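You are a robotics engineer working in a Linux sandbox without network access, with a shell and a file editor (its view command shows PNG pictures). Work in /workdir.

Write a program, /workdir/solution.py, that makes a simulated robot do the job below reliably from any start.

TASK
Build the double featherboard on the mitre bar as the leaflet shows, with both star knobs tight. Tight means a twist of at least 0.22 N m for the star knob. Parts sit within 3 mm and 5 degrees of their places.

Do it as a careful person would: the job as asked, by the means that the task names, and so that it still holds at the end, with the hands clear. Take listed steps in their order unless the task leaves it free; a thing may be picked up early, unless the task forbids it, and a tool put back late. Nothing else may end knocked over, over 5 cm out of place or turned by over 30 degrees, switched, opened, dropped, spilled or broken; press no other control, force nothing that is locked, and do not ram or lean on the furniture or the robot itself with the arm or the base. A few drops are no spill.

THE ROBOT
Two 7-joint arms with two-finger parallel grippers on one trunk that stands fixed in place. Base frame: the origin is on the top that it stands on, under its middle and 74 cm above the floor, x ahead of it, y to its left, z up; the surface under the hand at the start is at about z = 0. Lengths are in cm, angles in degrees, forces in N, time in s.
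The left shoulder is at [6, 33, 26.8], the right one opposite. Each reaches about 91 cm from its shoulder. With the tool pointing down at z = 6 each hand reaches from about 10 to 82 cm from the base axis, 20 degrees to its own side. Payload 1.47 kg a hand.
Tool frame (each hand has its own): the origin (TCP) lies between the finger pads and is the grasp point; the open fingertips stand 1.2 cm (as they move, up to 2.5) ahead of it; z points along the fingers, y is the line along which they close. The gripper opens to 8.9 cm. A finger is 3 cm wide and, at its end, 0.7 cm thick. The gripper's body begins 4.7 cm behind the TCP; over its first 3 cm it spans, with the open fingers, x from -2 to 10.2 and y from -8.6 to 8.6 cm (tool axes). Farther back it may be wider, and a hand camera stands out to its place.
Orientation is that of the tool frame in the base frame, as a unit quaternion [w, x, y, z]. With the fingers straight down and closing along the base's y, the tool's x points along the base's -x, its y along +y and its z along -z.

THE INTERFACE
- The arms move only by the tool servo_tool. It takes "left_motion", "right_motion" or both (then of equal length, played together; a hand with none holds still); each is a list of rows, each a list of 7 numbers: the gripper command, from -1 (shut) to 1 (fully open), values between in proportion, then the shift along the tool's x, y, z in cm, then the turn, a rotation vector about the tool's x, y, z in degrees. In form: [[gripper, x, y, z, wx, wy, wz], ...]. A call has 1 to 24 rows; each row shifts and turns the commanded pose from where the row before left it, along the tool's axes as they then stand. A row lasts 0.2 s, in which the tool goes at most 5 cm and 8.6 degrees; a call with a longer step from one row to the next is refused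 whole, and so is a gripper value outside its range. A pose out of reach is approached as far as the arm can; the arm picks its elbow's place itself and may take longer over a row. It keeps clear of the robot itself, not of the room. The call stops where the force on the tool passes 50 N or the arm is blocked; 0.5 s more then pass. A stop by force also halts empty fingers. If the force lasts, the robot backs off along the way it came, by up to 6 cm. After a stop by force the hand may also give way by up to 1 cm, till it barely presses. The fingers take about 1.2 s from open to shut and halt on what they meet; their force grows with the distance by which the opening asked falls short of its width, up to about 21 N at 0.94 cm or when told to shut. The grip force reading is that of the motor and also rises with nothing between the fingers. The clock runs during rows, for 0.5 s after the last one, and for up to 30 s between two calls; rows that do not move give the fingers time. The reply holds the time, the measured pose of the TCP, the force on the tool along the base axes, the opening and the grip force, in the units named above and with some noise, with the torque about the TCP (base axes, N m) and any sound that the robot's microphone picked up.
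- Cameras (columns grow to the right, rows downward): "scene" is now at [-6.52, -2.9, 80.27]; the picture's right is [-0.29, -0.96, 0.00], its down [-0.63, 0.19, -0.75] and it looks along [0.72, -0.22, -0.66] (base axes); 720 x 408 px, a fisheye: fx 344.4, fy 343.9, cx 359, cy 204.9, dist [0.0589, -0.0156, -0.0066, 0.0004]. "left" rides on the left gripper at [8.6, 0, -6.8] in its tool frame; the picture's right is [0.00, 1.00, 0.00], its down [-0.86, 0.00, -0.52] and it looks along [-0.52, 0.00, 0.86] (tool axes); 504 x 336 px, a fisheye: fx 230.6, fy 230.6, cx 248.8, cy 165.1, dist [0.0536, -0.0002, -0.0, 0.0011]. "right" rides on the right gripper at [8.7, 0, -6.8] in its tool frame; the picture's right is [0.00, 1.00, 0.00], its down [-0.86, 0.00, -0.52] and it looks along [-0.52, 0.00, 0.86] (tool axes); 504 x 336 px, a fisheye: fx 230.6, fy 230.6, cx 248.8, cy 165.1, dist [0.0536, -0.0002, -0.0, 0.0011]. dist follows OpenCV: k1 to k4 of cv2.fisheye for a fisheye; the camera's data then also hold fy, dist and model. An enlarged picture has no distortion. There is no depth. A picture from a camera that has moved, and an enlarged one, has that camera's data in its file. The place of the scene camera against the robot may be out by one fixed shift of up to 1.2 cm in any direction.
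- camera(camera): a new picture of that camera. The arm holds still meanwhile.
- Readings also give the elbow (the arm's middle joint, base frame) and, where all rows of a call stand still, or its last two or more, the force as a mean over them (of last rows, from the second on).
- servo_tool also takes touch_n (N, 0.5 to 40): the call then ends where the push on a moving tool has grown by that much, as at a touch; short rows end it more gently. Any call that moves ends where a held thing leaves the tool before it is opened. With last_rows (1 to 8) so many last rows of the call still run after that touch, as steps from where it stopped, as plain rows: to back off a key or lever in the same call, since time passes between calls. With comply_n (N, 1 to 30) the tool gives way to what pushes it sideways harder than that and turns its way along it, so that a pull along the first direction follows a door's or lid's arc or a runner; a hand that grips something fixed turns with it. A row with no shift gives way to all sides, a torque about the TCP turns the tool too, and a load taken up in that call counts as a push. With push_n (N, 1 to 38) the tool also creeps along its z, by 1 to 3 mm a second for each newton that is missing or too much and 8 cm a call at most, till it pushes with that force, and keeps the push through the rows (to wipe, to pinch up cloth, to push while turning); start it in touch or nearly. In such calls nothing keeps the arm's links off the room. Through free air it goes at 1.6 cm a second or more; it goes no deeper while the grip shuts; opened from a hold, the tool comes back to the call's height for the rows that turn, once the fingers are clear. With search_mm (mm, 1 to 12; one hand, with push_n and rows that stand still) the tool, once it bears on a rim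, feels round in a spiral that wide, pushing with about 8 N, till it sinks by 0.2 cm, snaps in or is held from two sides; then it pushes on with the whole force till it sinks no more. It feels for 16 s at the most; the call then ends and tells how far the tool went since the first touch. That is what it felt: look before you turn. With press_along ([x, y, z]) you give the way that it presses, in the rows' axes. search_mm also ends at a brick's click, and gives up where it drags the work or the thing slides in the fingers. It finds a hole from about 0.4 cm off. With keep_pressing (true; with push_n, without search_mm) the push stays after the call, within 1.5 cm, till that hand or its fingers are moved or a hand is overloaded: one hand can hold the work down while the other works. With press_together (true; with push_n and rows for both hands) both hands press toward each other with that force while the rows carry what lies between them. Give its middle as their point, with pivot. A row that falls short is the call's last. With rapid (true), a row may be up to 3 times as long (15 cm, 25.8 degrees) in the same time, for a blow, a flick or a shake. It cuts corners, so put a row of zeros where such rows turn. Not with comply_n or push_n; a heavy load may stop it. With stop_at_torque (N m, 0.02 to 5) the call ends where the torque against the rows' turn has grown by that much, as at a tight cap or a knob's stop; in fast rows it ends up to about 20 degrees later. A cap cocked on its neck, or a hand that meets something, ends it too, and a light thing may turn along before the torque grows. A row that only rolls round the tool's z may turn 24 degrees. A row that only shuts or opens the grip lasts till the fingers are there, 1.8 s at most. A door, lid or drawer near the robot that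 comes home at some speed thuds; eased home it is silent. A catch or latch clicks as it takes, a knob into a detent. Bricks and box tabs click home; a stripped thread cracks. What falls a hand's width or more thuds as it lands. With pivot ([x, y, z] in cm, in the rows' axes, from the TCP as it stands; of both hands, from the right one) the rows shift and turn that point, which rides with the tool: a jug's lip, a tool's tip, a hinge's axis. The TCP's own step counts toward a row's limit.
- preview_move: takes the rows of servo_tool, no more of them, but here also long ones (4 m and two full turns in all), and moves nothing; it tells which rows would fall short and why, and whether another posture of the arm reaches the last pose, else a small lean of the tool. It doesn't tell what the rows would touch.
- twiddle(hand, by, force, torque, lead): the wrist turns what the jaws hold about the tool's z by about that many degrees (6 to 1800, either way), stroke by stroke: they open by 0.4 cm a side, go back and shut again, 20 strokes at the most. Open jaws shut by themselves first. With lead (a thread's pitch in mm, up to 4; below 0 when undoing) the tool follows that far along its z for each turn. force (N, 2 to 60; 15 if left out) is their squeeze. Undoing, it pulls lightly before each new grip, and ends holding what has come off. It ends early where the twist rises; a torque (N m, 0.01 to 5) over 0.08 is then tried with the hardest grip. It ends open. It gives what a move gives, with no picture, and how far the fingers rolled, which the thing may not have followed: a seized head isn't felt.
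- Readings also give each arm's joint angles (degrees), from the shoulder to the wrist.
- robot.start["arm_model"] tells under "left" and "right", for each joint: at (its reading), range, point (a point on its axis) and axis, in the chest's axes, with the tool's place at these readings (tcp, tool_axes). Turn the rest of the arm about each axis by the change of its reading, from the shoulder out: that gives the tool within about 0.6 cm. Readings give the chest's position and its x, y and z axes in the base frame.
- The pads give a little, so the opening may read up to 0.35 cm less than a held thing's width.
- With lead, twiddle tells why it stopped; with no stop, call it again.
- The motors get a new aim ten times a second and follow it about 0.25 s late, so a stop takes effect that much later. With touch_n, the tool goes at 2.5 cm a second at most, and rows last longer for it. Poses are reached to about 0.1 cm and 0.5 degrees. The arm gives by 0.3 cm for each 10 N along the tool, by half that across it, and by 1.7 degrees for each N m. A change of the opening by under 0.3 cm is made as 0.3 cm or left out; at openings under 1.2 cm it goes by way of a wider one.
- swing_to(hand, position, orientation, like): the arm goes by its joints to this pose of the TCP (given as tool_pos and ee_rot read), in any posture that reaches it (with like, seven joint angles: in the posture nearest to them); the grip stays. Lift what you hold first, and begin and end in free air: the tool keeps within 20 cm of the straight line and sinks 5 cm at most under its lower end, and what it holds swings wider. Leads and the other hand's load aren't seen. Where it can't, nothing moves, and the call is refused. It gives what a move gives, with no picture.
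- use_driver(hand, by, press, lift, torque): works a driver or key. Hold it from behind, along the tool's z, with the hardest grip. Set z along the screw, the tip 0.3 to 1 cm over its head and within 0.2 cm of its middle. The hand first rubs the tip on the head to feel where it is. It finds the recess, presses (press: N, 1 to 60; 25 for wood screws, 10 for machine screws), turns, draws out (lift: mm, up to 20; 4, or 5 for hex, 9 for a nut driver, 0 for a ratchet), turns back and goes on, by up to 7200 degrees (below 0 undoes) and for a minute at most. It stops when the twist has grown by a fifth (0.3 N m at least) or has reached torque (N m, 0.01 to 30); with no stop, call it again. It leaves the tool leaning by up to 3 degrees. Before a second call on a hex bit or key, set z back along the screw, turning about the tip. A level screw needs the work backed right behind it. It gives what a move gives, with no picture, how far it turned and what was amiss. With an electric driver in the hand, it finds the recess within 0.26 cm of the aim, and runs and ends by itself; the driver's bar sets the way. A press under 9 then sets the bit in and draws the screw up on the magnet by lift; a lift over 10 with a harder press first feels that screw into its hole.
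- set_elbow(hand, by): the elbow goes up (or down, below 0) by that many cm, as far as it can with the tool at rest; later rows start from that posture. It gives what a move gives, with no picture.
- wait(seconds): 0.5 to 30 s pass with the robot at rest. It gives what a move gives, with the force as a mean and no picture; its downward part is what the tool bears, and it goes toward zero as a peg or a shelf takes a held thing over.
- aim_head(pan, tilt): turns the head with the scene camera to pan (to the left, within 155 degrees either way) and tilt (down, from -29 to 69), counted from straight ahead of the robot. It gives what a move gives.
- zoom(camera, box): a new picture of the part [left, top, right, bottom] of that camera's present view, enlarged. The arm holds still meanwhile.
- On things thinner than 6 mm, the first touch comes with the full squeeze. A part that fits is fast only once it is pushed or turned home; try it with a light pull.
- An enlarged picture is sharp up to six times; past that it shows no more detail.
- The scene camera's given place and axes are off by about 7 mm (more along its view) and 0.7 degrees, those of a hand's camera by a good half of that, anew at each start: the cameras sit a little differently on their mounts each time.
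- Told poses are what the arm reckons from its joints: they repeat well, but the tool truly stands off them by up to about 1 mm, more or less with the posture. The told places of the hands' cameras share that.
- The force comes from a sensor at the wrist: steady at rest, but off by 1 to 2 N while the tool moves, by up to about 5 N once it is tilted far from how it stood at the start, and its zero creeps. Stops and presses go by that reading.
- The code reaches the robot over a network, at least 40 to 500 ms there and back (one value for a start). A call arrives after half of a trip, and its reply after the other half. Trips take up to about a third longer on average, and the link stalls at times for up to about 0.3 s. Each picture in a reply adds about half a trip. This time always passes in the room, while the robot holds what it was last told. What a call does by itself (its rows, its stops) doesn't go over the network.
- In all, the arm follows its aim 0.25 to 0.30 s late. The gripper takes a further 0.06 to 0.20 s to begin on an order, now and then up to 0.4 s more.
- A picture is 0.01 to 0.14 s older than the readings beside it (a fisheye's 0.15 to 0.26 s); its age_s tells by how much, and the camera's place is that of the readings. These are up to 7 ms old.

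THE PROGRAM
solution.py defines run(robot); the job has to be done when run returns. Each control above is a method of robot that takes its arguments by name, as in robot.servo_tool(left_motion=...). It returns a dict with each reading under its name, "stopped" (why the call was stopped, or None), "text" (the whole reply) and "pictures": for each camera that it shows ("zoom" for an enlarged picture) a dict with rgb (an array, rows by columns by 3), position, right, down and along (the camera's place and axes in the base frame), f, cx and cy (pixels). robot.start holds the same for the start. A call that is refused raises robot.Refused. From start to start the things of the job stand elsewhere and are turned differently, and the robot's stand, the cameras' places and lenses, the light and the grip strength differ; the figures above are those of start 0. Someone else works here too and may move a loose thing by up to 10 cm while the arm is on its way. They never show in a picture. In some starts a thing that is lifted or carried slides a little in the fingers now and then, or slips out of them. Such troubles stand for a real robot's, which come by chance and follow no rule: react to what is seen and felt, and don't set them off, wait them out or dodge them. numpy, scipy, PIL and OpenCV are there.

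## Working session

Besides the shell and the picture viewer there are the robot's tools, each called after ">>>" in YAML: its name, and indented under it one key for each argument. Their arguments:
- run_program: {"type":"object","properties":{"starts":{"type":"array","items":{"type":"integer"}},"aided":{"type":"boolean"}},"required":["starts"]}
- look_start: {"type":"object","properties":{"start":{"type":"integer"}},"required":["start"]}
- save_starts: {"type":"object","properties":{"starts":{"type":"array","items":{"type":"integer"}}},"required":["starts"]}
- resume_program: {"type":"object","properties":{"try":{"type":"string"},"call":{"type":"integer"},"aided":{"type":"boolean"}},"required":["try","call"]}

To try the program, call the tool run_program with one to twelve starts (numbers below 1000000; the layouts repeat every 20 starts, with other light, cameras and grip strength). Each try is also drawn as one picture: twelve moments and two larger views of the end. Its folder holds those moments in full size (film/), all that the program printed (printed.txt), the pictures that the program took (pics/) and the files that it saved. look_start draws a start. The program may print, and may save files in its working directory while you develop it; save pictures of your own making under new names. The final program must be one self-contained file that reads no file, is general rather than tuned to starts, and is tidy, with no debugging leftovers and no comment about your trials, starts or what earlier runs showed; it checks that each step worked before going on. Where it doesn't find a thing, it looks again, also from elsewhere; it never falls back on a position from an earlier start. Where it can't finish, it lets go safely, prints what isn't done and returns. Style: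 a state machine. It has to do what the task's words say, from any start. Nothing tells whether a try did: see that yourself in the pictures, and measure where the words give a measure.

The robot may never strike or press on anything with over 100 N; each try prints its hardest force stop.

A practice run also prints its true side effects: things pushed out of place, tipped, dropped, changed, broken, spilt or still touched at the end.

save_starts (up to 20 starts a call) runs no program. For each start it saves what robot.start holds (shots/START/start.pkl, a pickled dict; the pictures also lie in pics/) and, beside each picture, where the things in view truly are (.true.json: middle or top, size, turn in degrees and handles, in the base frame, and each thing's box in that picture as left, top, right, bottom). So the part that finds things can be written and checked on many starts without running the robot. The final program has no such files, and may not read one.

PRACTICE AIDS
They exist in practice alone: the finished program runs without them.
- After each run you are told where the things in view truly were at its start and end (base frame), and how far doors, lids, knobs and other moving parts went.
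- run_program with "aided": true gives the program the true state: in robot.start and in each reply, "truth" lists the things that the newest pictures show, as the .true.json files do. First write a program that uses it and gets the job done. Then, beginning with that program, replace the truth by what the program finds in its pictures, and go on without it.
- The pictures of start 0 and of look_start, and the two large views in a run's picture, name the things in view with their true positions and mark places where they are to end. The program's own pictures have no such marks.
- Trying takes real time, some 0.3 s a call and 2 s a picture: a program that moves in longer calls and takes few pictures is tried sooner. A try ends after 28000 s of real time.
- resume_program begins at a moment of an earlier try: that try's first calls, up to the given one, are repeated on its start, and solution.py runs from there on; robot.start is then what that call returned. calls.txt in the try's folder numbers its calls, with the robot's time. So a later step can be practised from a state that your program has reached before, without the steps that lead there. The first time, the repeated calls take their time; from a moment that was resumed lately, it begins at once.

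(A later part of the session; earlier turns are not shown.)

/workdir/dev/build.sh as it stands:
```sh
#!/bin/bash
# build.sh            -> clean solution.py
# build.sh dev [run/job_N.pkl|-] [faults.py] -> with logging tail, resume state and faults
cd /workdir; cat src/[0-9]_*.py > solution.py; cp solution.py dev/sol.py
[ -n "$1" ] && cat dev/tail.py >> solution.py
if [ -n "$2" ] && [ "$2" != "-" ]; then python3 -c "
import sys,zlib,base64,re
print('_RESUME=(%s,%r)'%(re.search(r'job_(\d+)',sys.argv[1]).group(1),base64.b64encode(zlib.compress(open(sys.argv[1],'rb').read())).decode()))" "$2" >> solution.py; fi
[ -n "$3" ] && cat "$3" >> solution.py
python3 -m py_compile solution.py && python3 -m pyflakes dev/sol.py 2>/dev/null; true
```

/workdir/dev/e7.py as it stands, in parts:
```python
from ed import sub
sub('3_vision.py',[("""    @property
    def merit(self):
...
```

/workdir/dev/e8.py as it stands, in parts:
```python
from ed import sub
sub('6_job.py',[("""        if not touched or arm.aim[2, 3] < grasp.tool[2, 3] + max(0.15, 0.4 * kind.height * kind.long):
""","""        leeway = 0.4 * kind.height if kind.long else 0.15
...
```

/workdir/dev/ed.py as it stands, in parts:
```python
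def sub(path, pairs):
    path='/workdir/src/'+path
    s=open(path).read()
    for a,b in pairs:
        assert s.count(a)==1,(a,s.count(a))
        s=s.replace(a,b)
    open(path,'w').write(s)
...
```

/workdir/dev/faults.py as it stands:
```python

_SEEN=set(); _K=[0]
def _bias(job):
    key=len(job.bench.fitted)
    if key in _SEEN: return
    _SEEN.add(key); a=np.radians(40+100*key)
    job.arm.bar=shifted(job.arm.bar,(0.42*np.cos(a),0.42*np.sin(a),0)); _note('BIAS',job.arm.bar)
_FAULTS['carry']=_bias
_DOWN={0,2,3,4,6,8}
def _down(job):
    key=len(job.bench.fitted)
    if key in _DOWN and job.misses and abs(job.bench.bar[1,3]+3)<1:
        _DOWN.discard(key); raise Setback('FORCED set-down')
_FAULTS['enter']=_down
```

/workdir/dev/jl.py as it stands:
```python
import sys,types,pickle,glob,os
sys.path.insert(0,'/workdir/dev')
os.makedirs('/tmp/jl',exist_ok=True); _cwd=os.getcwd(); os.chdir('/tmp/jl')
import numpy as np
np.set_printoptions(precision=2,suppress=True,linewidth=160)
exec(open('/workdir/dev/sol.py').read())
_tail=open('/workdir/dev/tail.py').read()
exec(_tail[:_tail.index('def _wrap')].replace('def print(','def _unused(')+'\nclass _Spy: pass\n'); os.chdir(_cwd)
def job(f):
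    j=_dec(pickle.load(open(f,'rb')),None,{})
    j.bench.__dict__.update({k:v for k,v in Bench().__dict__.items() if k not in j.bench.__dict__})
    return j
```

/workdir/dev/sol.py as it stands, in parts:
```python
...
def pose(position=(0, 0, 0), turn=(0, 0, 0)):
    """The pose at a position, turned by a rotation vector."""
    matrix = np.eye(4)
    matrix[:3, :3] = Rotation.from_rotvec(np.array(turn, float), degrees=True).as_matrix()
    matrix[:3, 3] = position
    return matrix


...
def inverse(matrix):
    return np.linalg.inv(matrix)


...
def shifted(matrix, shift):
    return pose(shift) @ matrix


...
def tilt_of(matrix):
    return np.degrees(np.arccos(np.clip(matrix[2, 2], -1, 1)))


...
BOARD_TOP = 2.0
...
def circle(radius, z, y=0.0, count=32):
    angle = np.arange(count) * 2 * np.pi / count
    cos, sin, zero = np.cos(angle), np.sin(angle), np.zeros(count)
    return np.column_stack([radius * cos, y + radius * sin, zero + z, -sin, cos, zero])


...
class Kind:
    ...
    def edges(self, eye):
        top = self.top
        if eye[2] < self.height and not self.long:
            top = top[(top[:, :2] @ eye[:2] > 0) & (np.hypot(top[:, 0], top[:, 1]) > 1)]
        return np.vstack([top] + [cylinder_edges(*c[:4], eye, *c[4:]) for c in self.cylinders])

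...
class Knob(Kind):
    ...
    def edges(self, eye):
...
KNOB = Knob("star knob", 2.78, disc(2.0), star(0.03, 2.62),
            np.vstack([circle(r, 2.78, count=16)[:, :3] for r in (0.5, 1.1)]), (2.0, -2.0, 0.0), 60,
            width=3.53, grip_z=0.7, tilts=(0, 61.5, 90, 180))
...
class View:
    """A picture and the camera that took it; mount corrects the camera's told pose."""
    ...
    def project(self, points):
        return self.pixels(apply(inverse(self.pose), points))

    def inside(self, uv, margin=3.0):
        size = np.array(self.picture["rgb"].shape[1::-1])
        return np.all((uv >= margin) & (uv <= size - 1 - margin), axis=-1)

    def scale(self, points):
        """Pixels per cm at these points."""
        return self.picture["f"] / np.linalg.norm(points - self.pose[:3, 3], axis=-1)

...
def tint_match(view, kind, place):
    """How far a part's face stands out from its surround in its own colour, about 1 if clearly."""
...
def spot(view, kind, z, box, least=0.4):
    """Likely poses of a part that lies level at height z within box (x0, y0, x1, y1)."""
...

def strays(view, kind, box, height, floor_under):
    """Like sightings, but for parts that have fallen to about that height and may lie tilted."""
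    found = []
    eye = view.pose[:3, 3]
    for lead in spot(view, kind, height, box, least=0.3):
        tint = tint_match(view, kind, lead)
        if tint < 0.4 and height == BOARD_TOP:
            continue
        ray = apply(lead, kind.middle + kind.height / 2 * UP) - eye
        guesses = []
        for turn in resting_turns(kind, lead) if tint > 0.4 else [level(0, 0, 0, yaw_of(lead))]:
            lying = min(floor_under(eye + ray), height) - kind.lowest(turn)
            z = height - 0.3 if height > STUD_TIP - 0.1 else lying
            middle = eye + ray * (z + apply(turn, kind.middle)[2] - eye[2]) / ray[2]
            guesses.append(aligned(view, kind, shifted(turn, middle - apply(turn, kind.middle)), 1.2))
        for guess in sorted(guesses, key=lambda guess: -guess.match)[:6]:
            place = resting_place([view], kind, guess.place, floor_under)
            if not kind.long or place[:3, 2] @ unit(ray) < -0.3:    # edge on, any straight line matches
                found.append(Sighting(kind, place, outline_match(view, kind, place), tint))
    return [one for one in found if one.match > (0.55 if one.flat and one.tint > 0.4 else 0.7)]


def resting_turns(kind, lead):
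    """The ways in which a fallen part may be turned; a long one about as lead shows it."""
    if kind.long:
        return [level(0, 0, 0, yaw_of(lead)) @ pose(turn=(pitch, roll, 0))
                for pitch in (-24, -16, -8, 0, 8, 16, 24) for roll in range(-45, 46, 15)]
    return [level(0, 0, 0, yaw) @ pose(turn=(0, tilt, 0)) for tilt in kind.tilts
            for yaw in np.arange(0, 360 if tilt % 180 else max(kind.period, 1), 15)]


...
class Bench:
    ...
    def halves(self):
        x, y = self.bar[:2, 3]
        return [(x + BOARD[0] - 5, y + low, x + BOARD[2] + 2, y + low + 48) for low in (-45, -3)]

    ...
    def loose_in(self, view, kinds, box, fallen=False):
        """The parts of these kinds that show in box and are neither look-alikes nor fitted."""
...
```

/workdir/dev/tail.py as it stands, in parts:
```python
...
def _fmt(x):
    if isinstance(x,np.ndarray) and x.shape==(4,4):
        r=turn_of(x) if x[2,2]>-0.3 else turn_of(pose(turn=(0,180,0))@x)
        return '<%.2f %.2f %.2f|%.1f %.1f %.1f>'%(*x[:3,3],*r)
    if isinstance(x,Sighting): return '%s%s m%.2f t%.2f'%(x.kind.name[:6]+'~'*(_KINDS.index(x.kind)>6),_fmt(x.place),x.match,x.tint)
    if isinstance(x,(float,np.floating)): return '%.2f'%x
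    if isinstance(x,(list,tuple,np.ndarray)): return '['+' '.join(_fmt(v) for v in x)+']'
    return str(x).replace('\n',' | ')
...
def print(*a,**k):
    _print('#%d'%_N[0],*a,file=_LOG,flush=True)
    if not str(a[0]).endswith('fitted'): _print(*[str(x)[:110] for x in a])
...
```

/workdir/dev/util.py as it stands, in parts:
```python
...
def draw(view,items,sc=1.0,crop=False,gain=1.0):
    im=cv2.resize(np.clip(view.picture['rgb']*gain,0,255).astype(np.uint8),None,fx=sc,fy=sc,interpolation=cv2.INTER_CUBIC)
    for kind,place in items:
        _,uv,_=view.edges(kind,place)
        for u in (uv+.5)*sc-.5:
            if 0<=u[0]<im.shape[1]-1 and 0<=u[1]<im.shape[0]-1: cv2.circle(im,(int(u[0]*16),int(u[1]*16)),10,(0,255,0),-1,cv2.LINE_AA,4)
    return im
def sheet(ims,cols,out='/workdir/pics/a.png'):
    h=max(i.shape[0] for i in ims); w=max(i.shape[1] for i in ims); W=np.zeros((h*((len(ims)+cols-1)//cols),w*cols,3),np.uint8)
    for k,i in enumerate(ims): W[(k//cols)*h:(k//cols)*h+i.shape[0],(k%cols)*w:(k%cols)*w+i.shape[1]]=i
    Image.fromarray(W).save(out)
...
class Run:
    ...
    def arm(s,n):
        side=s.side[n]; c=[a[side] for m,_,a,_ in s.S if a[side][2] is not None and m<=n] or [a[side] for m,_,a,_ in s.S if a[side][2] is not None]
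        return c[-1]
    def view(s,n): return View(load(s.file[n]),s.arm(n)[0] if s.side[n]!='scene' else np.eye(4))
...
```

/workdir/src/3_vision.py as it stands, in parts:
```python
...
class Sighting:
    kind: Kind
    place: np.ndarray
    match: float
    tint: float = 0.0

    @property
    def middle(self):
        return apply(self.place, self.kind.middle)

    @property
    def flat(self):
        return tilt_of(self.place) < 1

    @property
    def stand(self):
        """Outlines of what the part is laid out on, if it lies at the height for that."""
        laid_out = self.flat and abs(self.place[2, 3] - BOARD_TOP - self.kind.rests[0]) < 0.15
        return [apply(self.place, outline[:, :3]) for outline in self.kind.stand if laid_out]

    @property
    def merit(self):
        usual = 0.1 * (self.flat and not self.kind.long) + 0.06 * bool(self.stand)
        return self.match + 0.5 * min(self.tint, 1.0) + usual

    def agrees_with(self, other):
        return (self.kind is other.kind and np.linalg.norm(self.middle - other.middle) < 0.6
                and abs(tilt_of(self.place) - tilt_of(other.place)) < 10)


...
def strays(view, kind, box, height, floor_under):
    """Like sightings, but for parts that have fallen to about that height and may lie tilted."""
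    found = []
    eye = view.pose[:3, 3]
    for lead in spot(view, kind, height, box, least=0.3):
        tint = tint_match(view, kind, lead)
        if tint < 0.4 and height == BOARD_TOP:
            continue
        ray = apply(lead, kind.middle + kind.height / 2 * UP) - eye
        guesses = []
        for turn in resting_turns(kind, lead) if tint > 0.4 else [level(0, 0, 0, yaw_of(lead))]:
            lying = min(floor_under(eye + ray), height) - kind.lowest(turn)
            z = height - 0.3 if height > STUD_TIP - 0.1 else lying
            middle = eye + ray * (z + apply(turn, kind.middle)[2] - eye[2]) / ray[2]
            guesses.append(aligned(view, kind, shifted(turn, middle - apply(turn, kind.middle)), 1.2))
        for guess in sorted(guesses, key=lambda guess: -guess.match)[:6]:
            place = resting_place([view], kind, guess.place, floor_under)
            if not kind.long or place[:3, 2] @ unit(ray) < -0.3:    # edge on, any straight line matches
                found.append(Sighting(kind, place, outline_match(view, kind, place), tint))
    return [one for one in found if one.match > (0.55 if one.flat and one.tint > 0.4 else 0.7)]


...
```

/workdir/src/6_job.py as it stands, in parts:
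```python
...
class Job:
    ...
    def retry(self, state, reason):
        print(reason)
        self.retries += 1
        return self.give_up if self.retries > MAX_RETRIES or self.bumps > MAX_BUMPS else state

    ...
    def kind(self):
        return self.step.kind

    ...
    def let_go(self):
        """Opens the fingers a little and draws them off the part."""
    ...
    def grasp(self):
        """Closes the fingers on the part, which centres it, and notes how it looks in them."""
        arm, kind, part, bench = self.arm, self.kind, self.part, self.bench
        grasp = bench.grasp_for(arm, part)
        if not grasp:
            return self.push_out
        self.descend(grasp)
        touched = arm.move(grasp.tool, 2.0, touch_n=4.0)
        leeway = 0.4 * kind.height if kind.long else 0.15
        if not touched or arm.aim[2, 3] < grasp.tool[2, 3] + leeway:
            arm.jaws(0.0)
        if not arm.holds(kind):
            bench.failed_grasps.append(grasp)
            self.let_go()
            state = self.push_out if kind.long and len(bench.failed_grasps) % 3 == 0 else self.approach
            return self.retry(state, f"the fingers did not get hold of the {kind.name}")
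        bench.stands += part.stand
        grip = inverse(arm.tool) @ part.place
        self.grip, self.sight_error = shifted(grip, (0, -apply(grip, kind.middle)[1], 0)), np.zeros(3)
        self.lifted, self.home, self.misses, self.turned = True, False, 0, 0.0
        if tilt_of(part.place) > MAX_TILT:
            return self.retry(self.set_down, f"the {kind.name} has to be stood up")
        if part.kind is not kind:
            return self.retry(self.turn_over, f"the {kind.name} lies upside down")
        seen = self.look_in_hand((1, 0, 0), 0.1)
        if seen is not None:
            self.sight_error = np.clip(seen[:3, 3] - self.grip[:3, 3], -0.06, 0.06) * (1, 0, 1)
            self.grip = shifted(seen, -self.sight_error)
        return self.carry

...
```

```bash
cd /workdir; cat dev/t_sp.py; cat dev/tail.py | head -120
```

```text
exec(open('/workdir/dev/jl.py').read())
import util,time
r=util.Run('058_start7601'); print(sorted(int(f.split('_')[-1][:-4]) for f in glob.glob(r.R+'job*')))
j=job(sorted(glob.glob(r.R+'job_21*'))[0]); b=j.bench; w=(29.4,-0.5)
box=(w[0]-3,w[1]-3,w[0]+3,w[1]+3); ims=[]
def V(n):
    v=r.view(n); return View(v.picture,inverse(v.told)@v.pose if r.side[n]!='scene' else j.head.mount)
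for n in (169,175,220,221,226,229,253,287,316,345):
    v=V(n); p=best_fit(v,SPACER,level(*w,4.53),(.2,.2,0,0,0,0),.2)
    leads=spot(v,SPACER,4.53,box,0.3)
    print(n,v.pose[:3,3],_fmt(p),'tint %.2f'%tint_match(v,SPACER,p.place),[(_fmt(l[:2,3]),round(tint_match(v,SPACER,l),2)) for l in leads])
    uv=v.project(apply(p.place,(0,0,1.5))); s=float(v.scale(p.middle))*4
    im=util.draw(v,[],gain=1.8); M=np.float32([[150/s,0,150-uv[0]*150/s],[0,150/s,150-uv[1]*150/s]]); ims.append(cv2.warpAffine(im,M,(300,300)))
util.sheet(ims,5)


# ======== DEV ONLY
import pickle as _pk, io as _io, zlib as _z, base64 as _b64, time as _time
def _fmt(x):
    if isinstance(x,np.ndarray) and x.shape==(4,4):
        r=turn_of(x) if x[2,2]>-0.3 else turn_of(pose(turn=(0,180,0))@x)
        return '<%.2f %.2f %.2f|%.1f %.1f %.1f>'%(*x[:3,3],*r)
    if isinstance(x,Sighting): return '%s%s m%.2f t%.2f'%(x.kind.name[:6]+'~'*(_KINDS.index(x.kind)>6),_fmt(x.place),x.match,x.tint)
    if isinstance(x,(float,np.floating)): return '%.2f'%x
    if isinstance(x,(list,tuple,np.ndarray)): return '['+' '.join(_fmt(v) for v in x)+']'
    return str(x).replace('\n',' | ')
_LOG=open('log.txt','w'); _STATE=[]; _N=[0]; _J=[None]; _print=print
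def _note(*things):
    j=_J[0]
    _print('  #%d'%_N[0],*[_fmt(t) for t in things],file=_LOG,flush=True)
    _STATE.append((_N[0],[(t.kind.name,t.place,t.match) if isinstance(t,Sighting) else _fmt(t) if isinstance(t,list) else t for t in things],{a.side:(a.mount,a.camera,a.bar) for a in j.arms},j.arm and j.arm.side))
    _pk.dump(_STATE,open('state.pkl','wb'))
Job.note=lambda self,*t:_note(*t)
def print(*a,**k):
    _print('#%d'%_N[0],*a,file=_LOG,flush=True)
    if not str(a[0]).endswith('fitted'): _print(*[str(x)[:110] for x in a])
_KINDS=[BAR,WALNUT,MAPLE,STRAP,SPACER,WASHER,KNOB,WALNUT.forms[1],MAPLE.forms[1]]
def _enc(o):
    if isinstance(o,Kind): return ('@k',_KINDS.index(o))
    if isinstance(o,_Spy): return ('@r',)
    if isinstance(o,np.ndarray): return ('@z',o.shape) if o.size>20000 else ('@a',o.tolist())
    if isinstance(o,(np.floating,np.integer)): return o.item()
    if isinstance(o,dict): return ('@d',[(_enc(k),_enc(v)) for k,v in o.items() if k not in('truth','image','smooth','field','setbacks')])
    if isinstance(o,(list,tuple)): return [_enc(v) for v in o]
    if isinstance(o,Arm) and _enc.seen.get(id(o)): return ('@arm',o.side)
    if type(o).__name__ in ('Job','Arm','Head','Bench','View','Step','Sighting','Grasp'):
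        _enc.seen[id(o)]=1; return ('@o',type(o).__name__,_enc(o.__dict__))
    return o
def _dec(o,robot,arms):
    if isinstance(o,list): return [_dec(v,robot,arms) for v in o]
    if not isinstance(o,tuple): return o
    if o[0]=='@k': return _KINDS[o[1]]
    if o[0]=='@r': return robot
    if o[0]=='@z': return np.zeros(o[1],np.uint8)
    if o[0]=='@a': return np.array(o[1])
    if o[0]=='@d': return {_dec(k,robot,arms):_dec(v,robot,arms) for k,v in o[1]}
    if o[0]=='@arm': return arms[o[1]]
    x=object.__new__(globals()[o[1]]); x.__dict__.update(_dec(o[2],robot,arms))
    if o[1]=='Arm': arms[x.side]=x
    return x
def _wrap(owner,name,after):
    f=getattr(owner,name) if owner else globals()[name]
    def g(*a,**k):
        r=f(*a,**k); after(r,*a,**k); return r
    g.__name__=name
    if owner: setattr(owner,name,g)
    else: globals()[name]=g
_wrap(Bench,'loose_in',lambda r,*a,**k:_note('loose',k or '',r))
_wrap(Bench,'grasp_for',lambda r,*a:_note('grasp_for',r.tool,r.opening) if r and tilt_of(r.tool)<178 else None)
_wrap(Bench,'rest_for',lambda r,*a:_note('rest_for',r))
_wrap(None,'resting_place',lambda r,v,kind,g,f:_note('resting',r,[outline_match(x,kind,r) for x in v]))
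_wrap(None,'fitted_place',lambda r,v,kind,p,sl:_note('verify',inverse(p)@r.place,r.match,'absent:',[_fp(v,s.kind,_J[0].arm.bar@s.place).match for s in _J[0].bench.todo[1:2]]))
_fp=lambda v,k,p,f=fitted_place.__closure__:[c.cell_contents for c in f if getattr(c.cell_contents,'__name__','')=='fitted_place'][0](v,k,p,0)
_wrap(None,'held_place',lambda r,v,kind,*a:_note('held',_J[0].grip,shifted(r.place,-_J[0].sight_error),r.match,kind.name[:6],'ref' if a[-1]>0.05 else ''))
_wrap(Job,'sees_studs',lambda r,j,st:_note('studs',j.arm.bar,r,st,_M[0]))
_M=[0]
_wrap(None,'best_fit',lambda r,*a:_M.__setitem__(0,r.match))
_wrap(Job,'sink_to',lambda r,j,*a:_note('sunk',j.held()[2,3],'seat',BOARD_TOP+j.step.seat,r,j.arm.value('ft_force')))
_wrap(Job,'calibrate',lambda r,j:_note('calibrated',j.arm.bar,j.arm.mount))
_wrap(Job,'tighten',lambda r,j:_note('tight',j.turned))
def _state(name):
    f=getattr(Job,name)
    def g(self):
        if name=='choose':
            _enc.seen={}; _pk.dump(_enc(self),open('job_%d.pkl'%_N[0],'wb'))
        _print('#%d'%_N[0],'>',name,self.bench.todo and self.kind.name if name=='choose' else '',file=_LOG,flush=True)
        hook=_FAULTS.get(name)
        return (hook and hook(self)) or f(self)
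    g.__name__=name; setattr(Job,name,g)
for _n in 'find_bar survey choose search approach grasp carry enter miss sight_stud lower start_thread tighten verify push_out turn_over set_down recover finish give_up'.split(): _state(_n)
class _Spy:
    def __init__(s,r): s._r=r; s.start=r.start; s.Refused=r.Refused; s.elbow=0; s.f=open('trace.txt','w')
    def __getattr__(s,n):
        def f(**k):
            r=getattr(s._r,n)(**k); _N[0]+=1
            if 'left_elbow' in r:
                h=k.get('hand') or ('left' if 'left_motion' in k else 'right')
                s.elbow=max(s.elbow,r['left_elbow'][1]) if _N[0]>8 else 0
                _print(_N[0],n,h,r['t'],r[h+'_tool_pos'],'F',r[h+'_ft_force'],'T',r[h+'_wrist_torque'],'w',r[h+'_gripper_width'],'e',r[h+'_elbow'][1],'j4',r[h+'_joint angles'][3],'j7',r[h+'_joint angles'][6],'g',r[h+'_finger_force'],(r['stopped'] or '')[:160],[l[:200] for l in r['text'].split('\n') if not l.startswith(('t:','left_','right_','chest','head pan','stopped')) and 'joints allow' not in l] or '',file=s.f,flush=True)
            else: _print(_N[0],n,k,file=s.f,flush=True)
            if 'truth' in r and n=='zoom': _print('   truth',[(t['name'],t['centre'],t['yaw'],t['tilt']) for t in r['truth'] if 'board' not in t['name']],file=s.f,flush=True)
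            return r
        return f
_FAULTS={}; _RESUME=None
def run(robot):
    s=_Spy(robot)
    if _RESUME:
        _N[0]=_RESUME[0]; j=_dec(_pk.loads(_z.decompress(_b64.b64decode(_RESUME[1]))),s,{}); Job.find_bar=Job.choose
        for a in j.arms: a.__dict__.setdefault('bumps',0)
        j.setbacks=(Setback,s.Refused)
        j.bench.__dict__.update({k:v for k,v in Bench().__dict__.items() if k not in j.bench.__dict__})
    else: j=Job(s)
    _J[0]=j; j.run(); print('max left elbow y',s.elbow)
```

```bash
cd /workdir/dev; cat > t_ks.py <<'EOF'
exec(open('/workdir/dev/jl.py').read())
import util,time
r=util.Run('058_start7634')
j=job(r.R+'job_418.pkl'); b=j.bench; w=(43.3,-14.6)
box=(w[0]-3,w[1]-3,w[0]+3,w[1]+3); ims=[]
def V(n):
    v=r.view(n); return View(v.picture,inverse(v.told)@v.pose if r.side[n]!='scene' else j.head.mount)
for n in (422,426,429,439,446,450,457,467,474,478,481):
    v=V(n)
    uv=v.project(np.array([*w,3.5]))
    if not v.inside(uv): print(n,'outside'); continue
    leads=spot(v,KNOB,2.0,box,0.3)
    print(n,v.pose[:3,3],[(_fmt(l[:2,3]),round(tint_match(v,KNOB,l),2)) for l in leads], _fmt(strays(v,KNOB,box,BOARD_TOP,b.floor_under)))
    s=float(v.scale(np.array([*w,3.5])))*5
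    im=util.draw(v,[],gain=1.3); M=np.float32([[150/s,0,150-uv[0]*150/s],[0,150/s,150-uv[1]*150/s]]); ims.append(cv2.warpAffine(im,M,(300,300)))
util.sheet(ims,5)
EOF
python3 t_ks.py; sed -n '297,400p' ../runs/058_start7634/log.txt | cut -c1-220 | grep -v resting | head -70
```

```text
422 [28.717 -6.068 29.616] [('[42.10 -13.50]', 1.01), ('[43.30 -14.20]', 0.87), ('[41.20 -14.20]', 0.88), ('[42.30 -14.70]', 1.04)] []
426 outside
429 [ 40.12  -13.433  30.066] [('[42.60 -14.20]', 1.23), ('[44.10 -14.10]', 1.2), ('[43.10 -15.20]', 1.17), ('[43.30 -13.30]', 0.8)] []
439 [ 40.547 -13.169  29.565] [('[42.70 -14.20]', 1.21), ('[43.80 -13.70]', 1.13), ('[43.60 -14.90]', 1.11), ('[41.70 -14.70]', 0.94)] []
446 [-8.602 -0.824 76.732] [('[41.90 -13.60]', 0.98), ('[42.50 -14.60]', 1.19), ('[43.60 -13.60]', 0.91), ('[43.90 -14.90]', 0.72)] []
450 [ 21.026 -10.465  29.556] [('[41.50 -13.70]', 0.98), ('[42.00 -14.70]', 1.05), ('[43.40 -14.60]', 0.92), ('[42.60 -13.30]', 0.69)] []
457 [48.455 -9.114 30.077] [('[43.90 -14.20]', 1.19), ('[43.10 -15.30]', 1.12), ('[42.70 -14.10]', 1.12), ('[44.90 -14.70]', 0.46)] []
467 [ 32.845 -17.477  29.565] [('[42.40 -14.70]', 1.29), ('[43.60 -14.90]', 1.13), ('[42.20 -13.50]', 1.22), ('[43.30 -13.70]', 1.1)] []
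474 [-8.602 -0.824 76.732] [('[41.90 -13.60]', 1.0), ('[42.50 -14.60]', 1.19), ('[43.90 -14.90]', 0.73), ('[43.50 -13.60]', 0.96)] []
478 outside
481 [48.753  0.261 30.119] [('[43.60 -13.60]', 1.17), ('[43.80 -14.80]', 1.24), ('[42.40 -15.00]', 1.08), ('[44.50 -12.80]', 0.91)] [star k<42.98 -16.29 3.49|-61.5 72.1 63.8> m0.76 t1.17 star k<43.11 -16.13 3.82|-66.5 71.9 63.8> m0.73 t1.17 star k<42.98 -16.29 3.49|-61.4 72.1 63.9> m0.76 t1.24 star k<43.11 -16.13 3.81|-66.5 71.9 63.8> m0.73 t1.24 star k<42.98 -16.29 3.49|-61.5 72.2 63.8> m0.76 t1.08 star k<43.11 -16.13 3.80|-66.5 71.8 63.8> m0.73 t1.08]
  #360 DROP 8.51 [('star k', [43.3, -14.6, 3.7], -8.0, 90), ('star k', [29.5, -40.5, 3.4], -90.0, 0)]
#360 the star knob slipped in the fingers or out of them
#360 > recover 
#362 > verify 
  #367 verify <-0.22 0.04 0.75|0.0 0.0 29.8> 0.17 absent: [0.00]
#367 > choose star knob
  #368 studs <28.48 -12.95 2.00|0.0 0.0 0.0> True [-4.50 4.50] 0.67
#368 > approach 
  #371 loose  []
  #371 loose {'fallen': True} []
  #372 loose  []
  #372 loose {'fallen': True} []
#372 the star knob is no longer where it was
#372 > survey 
  #377 loose  [star k<29.70 -40.62 1.98|0.0 0.0 -0.0> m0.76 t1.23]
  #377 loose  []
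  #377 loose {'fallen': True} [star k<29.70 -40.62 1.98|0.0 0.0 -0.0> m0.76 t1.23]
```

View /workdir/pics/a.png

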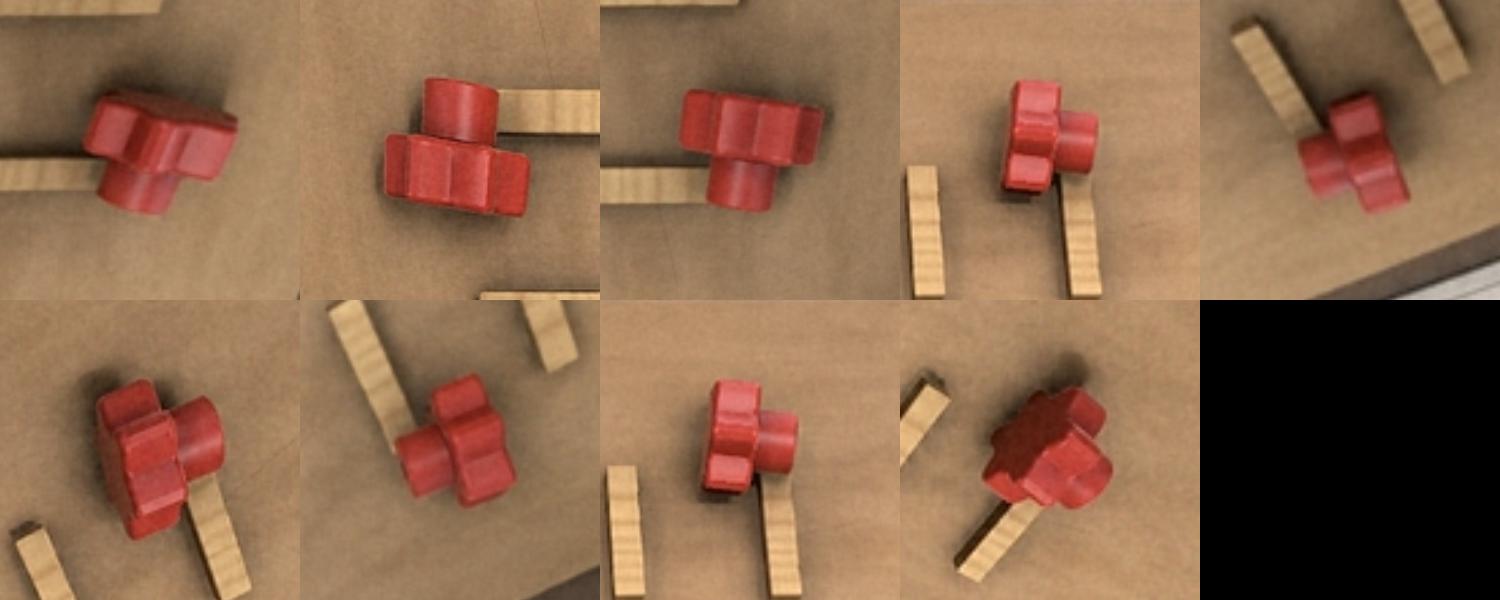

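```bash
cd /workdir/dev; cat > t_ks.py <<'EOF'
src=open('/workdir/dev/jl.py').read()
exec(src)
import inspect,re
code=open('/workdir/dev/sol.py').read()
s=code[code.index('def strays'):code.index('def resting_turns')].replace('> (0.55 if one.flat and one.tint > 0.4 else 0.7)','>0')
exec(s)
import util,time
r=util.Run('058_start7634')
j=job(r.R+'job_418.pkl'); b=j.bench; w=(43.3,-14.6)
box=(w[0]-3,w[1]-3,w[0]+3,w[1]+3); ims=[]
def V(n):
    v=r.view(n); return View(v.picture,inverse(v.told)@v.pose if r.side[n]!='scene' else j.head.mount)
for n in (422,429,439,446,450,457,467,474,481,485):
    v=V(n)
    uv=v.project(np.array([*w,3.5]))
    f=sorted(strays(v,KNOB,box,BOARD_TOP,b.floor_under),key=lambda o:-o.match)
    print(n,v.pose[:3,3],_fmt(f[0]),f[0].middle,tilt_of(f[0].place))
    s=float(v.scale(np.array([*w,3.5])))*4
    im=util.draw(v,[],gain=1.3); M=np.float32([[150/s,0,150-uv[0]*150/s],[0,150/s,150-uv[1]*150/s]]); im=cv2.warpAffine(im,M,(300,300))
    for u in v.edges(KNOB,f[0].place)[1]:
        q=M@np.r_[u,1]; cv2.circle(im,(int(q[0]),int(q[1])),1,(0,255,0),-1)
    ims.append(im)
util.sheet(ims,5)
EOF
python3 t_ks.py
```

```text
422 [28.717 -6.068 29.616] star k<43.18 -16.08 3.53|-64.0 70.5 67.4> m0.67 t1.04 [ 43.289 -14.698   3.583] 87.97957275851398
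429 [ 40.12  -13.433  30.066] star k<42.97 -16.01 2.84|-45.9 53.5 81.3> m0.51 t1.23 [ 43.042 -14.76    3.455] 63.87235607971711
439 [ 40.547 -13.169  29.565] star k<43.03 -16.08 3.70|-65.9 70.7 66.7> m0.60 t1.13 [ 43.125 -14.69    3.711] 89.41905485385658
446 [-8.602 -0.824 76.732] star k<43.31 -16.05 3.71|-60.8 74.1 57.3> m0.46 t0.91 [ 43.637 -14.699   3.699] 90.5439551890928
450 [ 21.026 -10.465  29.556] star k<43.21 -16.13 3.70|-68.2 69.7 63.4> m0.50 t1.05 [ 43.314 -14.746   3.678] 90.83996685481509
457 [48.455 -9.114 30.077] star k<42.81 -16.13 3.68|-59.6 73.4 60.6> m0.61 t1.12 [ 43.098 -14.771   3.715] 88.72637952862169
467 [ 32.845 -17.477  29.565] star k<43.41 -15.78 2.83|-53.3 49.1 77.8> m0.64 t1.10 [ 43.376 -14.513   3.396] 66.07438729383918
474 [-8.602 -0.824 76.732] star k<43.30 -16.05 3.69|-61.0 73.6 57.5> m0.56 t1.00 [ 43.621 -14.701   3.683] 90.29060146533794
481 [48.753  0.261 30.119] star k<42.98 -16.29 3.49|-61.5 72.2 63.8> m0.76 t1.08 [ 43.191 -14.915   3.528] 88.38337012673267
485 [45.099 -1.887 23.243] star k<43.03 -16.02 3.73|-64.6 72.4 64.1> m0.84 t1.15 [ 43.188 -14.642   3.724] 90.28520857310602
```

View /workdir/pics/a.png

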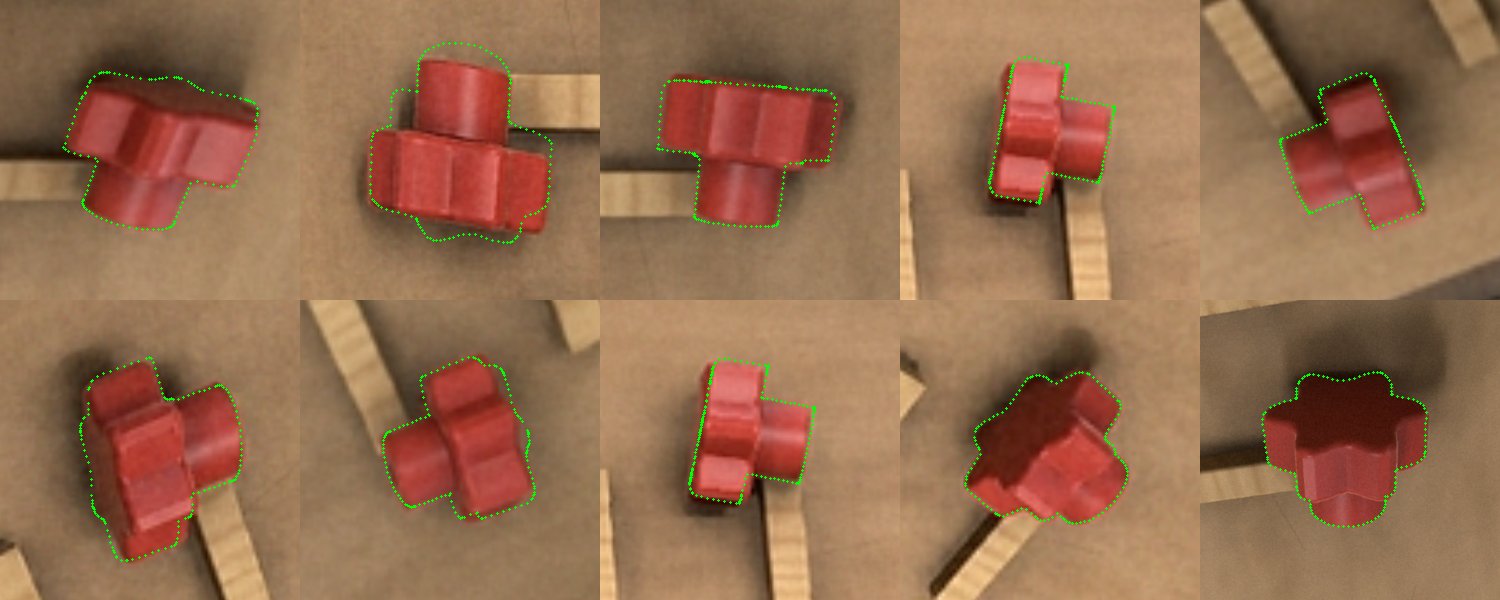

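```bash
cd /workdir/dev; cat ed.py; python3 - <<'EOF'
from ed import sub
sub('3_vision.py',[("""    return [one for one in found if one.match > (0.55 if one.flat and one.tint > 0.4 else 0.7)]
""","""    return [one for one in found if one.match > (0.55 if one.telling_tint else 0.7)]
"""),("""    @property
    def merit(self):
""","""    @property
    def telling_tint(self):
        \"\"\"Whether its colour vouches for it; of the tilted parts, only for the red knobs.\"\"\"
        return self.tint > 0.4 if self.flat else self.kind is KNOB and self.tint > 0.8

    @property
    def merit(self):
""")])
sub('6_job.py',[("""            self.let_go()
        return self.retry(self.survey, f"the fingers had no room""","""            self.bench.last_seen[self.kind] = shifted(arm.aim, self.part.kind.radius * way)
            self.let_go()
        return self.retry(self.survey, f"the fingers had no room""")])
EOF
./build.sh; cd /workdir/dev; cat > t_ks2.py <<'EOF'
exec(open('/workdir/dev/jl.py').read())
import util,time,re,ast
name=sys.argv[1]
r=util.Run(name)
jobs=sorted(int(f.split('_')[-1][:-4]) for f in glob.glob(r.R+'job*'))
L=open(r.R+'trace.txt').read().split('\n'); truth={}
for i,l in enumerate(L):
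    if re.match(r'\d+ zoom',l) and L[i+1].startswith('   truth'): truth[int(l.split()[0])]=ast.literal_eval(L[i+1][9:])
fallen={int(m.group(1)) for m in re.finditer(r"#(\d+) loose \{'fallen'",open(r.R+'log.txt').read())}
for n in sorted(fallen):
    prev=[k for k in jobs if k<=n]
    if not prev or n not in r.file: continue
    j=job(r.R+'job_%d.pkl'%prev[-1]); b=j.bench
    if j.kind is not KNOB: continue
    v=r.view(n); v=View(v.picture,inverse(v.told)@v.pose if r.side[n]!='scene' else j.head.mount)
    if r.side[n]=='scene': boxes=b.halves()
    else:
        c=v.pose[:3,3]+v.pose[:3,2]*(3-v.pose[2,3])/v.pose[2,2]; boxes=[(c[0]-18,c[1]-18,c[0]+18,c[1]+18)]
    f=[o for box in boxes for o in b.loose_in(v,[KNOB],box,fallen=True)]
    T=[t for t in truth.get(n,[]) if 'knob' in t[0]]
    out=[]
    for o in f:
        t=min(T,key=lambda t:np.linalg.norm(o.middle-t[1])) if T else None
        out.append('m%.2f t%.2f tilt%.0f '%(o.match,o.tint,tilt_of(o.place))+('d%.1f true%.0f'%(np.linalg.norm(o.middle-t[1]),t[3]) if t else 'NONE'))
    print(name,n,r.side[n],len(T),out,flush=True)
EOF
for n in 058_start7634 058_start7608 058_start7600 058_start7601 058_start7603 058_start7605 058_start7614 058_start7616 058_start7628 058_start7654; do echo $n; done | OMP_NUM_THREADS=1 timeout 560 xargs -P 4 -n 1 python3 t_ks2.py 2>&1 | sort -k1,1 -k2,2n | cut -c1-170; nproc
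```

```text
def sub(path, pairs):
    path='/workdir/src/'+path
    s=open(path).read()
    for a,b in pairs:
        assert s.count(a)==1,(a,s.count(a))
        s=s.replace(a,b)
    open(path,'w').write(s)
def between(path,a,b,new):
    path='/workdir/src/'+path
    s=open(path).read(); assert s.count(a)==1,a; i=s.index(a); j=s.index(b,i); open(path,'w').write(s[:i]+new+s[j:])
058_start7601 624 right 2 []
058_start7601 625 right 2 ['m0.75 t1.54 tilt0 d0.3 true0']
058_start7608 363 right 2 ['m0.80 t1.11 tilt0 d0.2 true0']
058_start7608 406 right 2 ['m0.93 t1.17 tilt0 d0.2 true0']
058_start7608 436 right 2 []
058_start7608 437 right 2 ['m0.60 t1.09 tilt91 d0.2 true90']
058_start7608 442 scene 2 []
058_start7608 445 right 2 []
058_start7608 449 left 2 []
058_start7608 452 left 2 ['m0.58 t1.21 tilt90 d0.3 true90']
058_start7608 455 left 2 ['m0.73 t1.26 tilt90 d0.2 true90']
058_start7608 459 right 2 ['m0.76 t1.11 tilt90 d0.2 true90']
058_start7608 474 scene 2 []
058_start7608 478 right 2 ['m0.62 t1.04 tilt87 d0.2 true90']
058_start7608 482 left 2 []
058_start7608 485 left 2 []
058_start7608 488 left 2 []
058_start7608 492 right 2 []
058_start7608 495 right 2 ['m0.63 t1.11 tilt90 d0.1 true90']
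058_start7608 498 right 2 ['m0.86 t1.32 tilt89 d0.2 true90']
058_start7608 503 scene 2 []
058_start7608 506 right 2 []
058_start7608 510 left 2 []
058_start7608 513 left 2 ['m0.59 t1.21 tilt88 d0.5 true90']
058_start7608 516 left 2 []
058_start7608 520 right 2 ['m0.73 t1.28 tilt92 d0.1 true90']
058_start7608 523 right 2 ['m0.87 t1.41 tilt91 d0.3 true90']
058_start7608 553 right 2 ['m0.94 t1.08 tilt0 d0.3 true0']
058_start7614 347 right 2 ['m0.80 t1.33 tilt0 d0.2 true0']
058_start7614 387 right 2 ['m0.89 t1.06 tilt0 d0.1 true0']
058_start7614 416 right 2 []
058_start7614 417 right 2 ['m0.74 t1.32 tilt91 d0.1 true90']
058_start7614 420 right 2 ['m0.89 t1.11 tilt89 d0.2 true90']
058_start7614 467 left 2 ['m0.95 t1.27 tilt0 d0.3 true0']
058_start7616 518 right 2 ['m0.62 t1.59 tilt176 d0.5 true164']
058_start7616 519 right 2 ['m0.59 t1.47 tilt64 d0.8 true164']
058_start7616 524 scene 2 []
058_start7616 527 right 2 ['m0.59 t1.06 tilt0 d0.6 true164']
058_start7616 528 right 2 ['m0.58 t1.08 tilt0 d0.7 true164']
058_start7616 560 right 2 ['m0.90 t1.22 tilt179 d0.2 true180']
058_start7616 598 right 2 ['m0.84 t1.03 tilt89 d0.2 true90']
058_start7616 629 right 2 ['m0.95 t1.11 tilt0 d0.1 true0']
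058_start7634 371 right 2 []
058_start7634 372 right 2 ['m0.77 t1.31 tilt0 d0.1 true0']
058_start7634 377 scene 2 []
058_start7634 380 right 2 ['m0.91 t1.18 tilt0 d0.2 true0']
058_start7634 422 right 2 ['m0.60 t0.83 tilt88 d0.2 true90']
058_start7634 426 left 2 []
058_start7634 429 left 2 ['m0.59 t1.30 tilt89 d0.3 true90']
058_start7634 432 left 2 []
058_start7634 436 right 2 []
058_start7634 439 right 2 ['m0.59 t1.14 tilt89 d0.2 true90']
058_start7634 442 right 2 []
058_start7634 447 scene 2 []
058_start7634 450 right 2 []
058_start7634 454 left 2 []
058_start7634 457 left 2 ['m0.61 t1.13 tilt89 d0.3 true90']
058_start7634 460 left 2 []
058_start7634 464 right 2 ['m0.62 t1.03 tilt94 d2.0 true90']
058_start7634 467 right 2 ['m0.64 t1.25 tilt89 d0.2 true90']
058_start7634 470 right 2 []
058_start7634 475 scene 2 []
058_start7634 478 left 2 []
058_start7634 481 left 2 ['m0.76 t1.25 tilt88 d0.4 true90']
058_start7634 485 right 2 ['m0.84 t1.16 tilt90 d0.1 true90']
058_start7634 515 right 2 ['m0.90 t1.13 tilt0 d0.1 true0']
058_start7634 546 right 2 ['m0.84 t1.24 tilt180 d0.1 true180']
058_start7634 547 right 2 ['m0.58 t0.87 tilt0 d0.8 true180']
058_start7634 550 right 2 ['m0.85 t0.76 tilt179 d0.2 true180']
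058_start7634 580 right 2 ['m0.88 t1.02 tilt90 d0.1 true90']
058_start7634 611 right 2 ['m0.91 t1.21 tilt0 d0.2 true0']
058_start7654 386 right 2 []
058_start7654 387 right 2 ['m0.80 t1.14 tilt0 d0.1 true0', 'm0.70 t1.11 tilt89 d0.1 true90']
058_start7654 390 right 2 ['m0.81 t1.05 tilt90 d0.1 true90']
058_start7654 405 scene 2 ['m0.83 t1.30 tilt90 d0.1 true90']
058_start7654 413 left 2 ['m0.86 t1.19 tilt89 d0.2 true90']
058_start7654 444 left 2 ['m0.95 t1.42 tilt0 d0.2 true0']
058_start7654 497 right 2 ['m0.93 t1.23 tilt0 d0.1 true0']
058_start7654 526 right 2 ['m0.83 t1.25 tilt0 d0.0 true0']
2
```

```bash
cd /workdir; cat dev/fslip2.py
```

```text
# release a long part on the move, d cm short of its place
_DONE=set(); _RNG=[None]; _STOP_ODD=False
def _truth(j):
    r=j.arm.robot.camera(camera='scene')
    return [(t['name'][:6],t['centre'],t['yaw'],t['tilt']) for t in r['truth'] if t['name']==j.kind.name]
def _slip(j):
    if _RNG[0] is None:
        _RNG[0]=np.random.default_rng(int(j.arms[0].lens.picture['rgb'].astype(int).sum())%100000)
        _DONE.update(set(range(9))-set(_RNG[0].choice(9,3,replace=False,p=np.array([1,2,2,1,1,2,2,2,2])/15).tolist()))
    if len(j.bench.fitted) in _DONE: return
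    _DONE.add(len(j.bench.fitted)); arm=j.arm; d=_RNG[0].uniform(0,9.0)
    low_way,height=j.bench.route(j.part,arm.bar@j.step.place)
    j.convey(shifted(arm.aim,1.5*UP),3.0)
    if np.linalg.norm(low_way)>3:
        j.lift_to(LOW_CARRY,6.0); j.convey(shifted(arm.aim,low_way),8.0)
    j.lift_to(height,8.0)
    goal=j.tool_over(height); way=goal[:3,3]-arm.aim[:3,3]; u=unit(way)
    d=min(d,max(np.linalg.norm(way)-4,0))
    for w in arm.way_to(shifted(goal,-(d+4)*u)): j.convey(w,10.0)
    step=np.r_[2.0*u@arm.aim[:3,:3],0,0,0]; g=2*(j.kind.width+1.5)/FULL_OPENING-1
    rows=[[-1.0,*step]]*2+[[g,*(step*min(d/2,1))]]+[[g,0,0,0,0,0,0]]*6
    arm.call('servo_tool',**{arm.side+'_motion':[[float(v) for v in r] for r in rows]}); arm.aim=arm.tool; arm.command=g
    j.part.place=j.held()
    arm.move(shifted(arm.aim,4*UP),6.0); arm.jaws(0.0)
    t=_truth(j); _print('DROP %.1f'%d,t); _note('DROP',d,str(t))
    if _STOP_ODD and t and 40<t[0][3]<(140 if j.kind is STRAP else 181): return j.finish
    j.check_hold()
_FAULTS['carry']=_slip
```

```bash
cd /workdir; sed -e 's/_DONE.update(set(range(9))-set(.*$/_DONE.update(range(7))/' dev/fslip2.py > dev/fknob.py; grep -n "_DONE.update" dev/fknob.py; dev/build.sh dev - dev/fknob.py
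```

```text
10:        _DONE.update(range(7))
```

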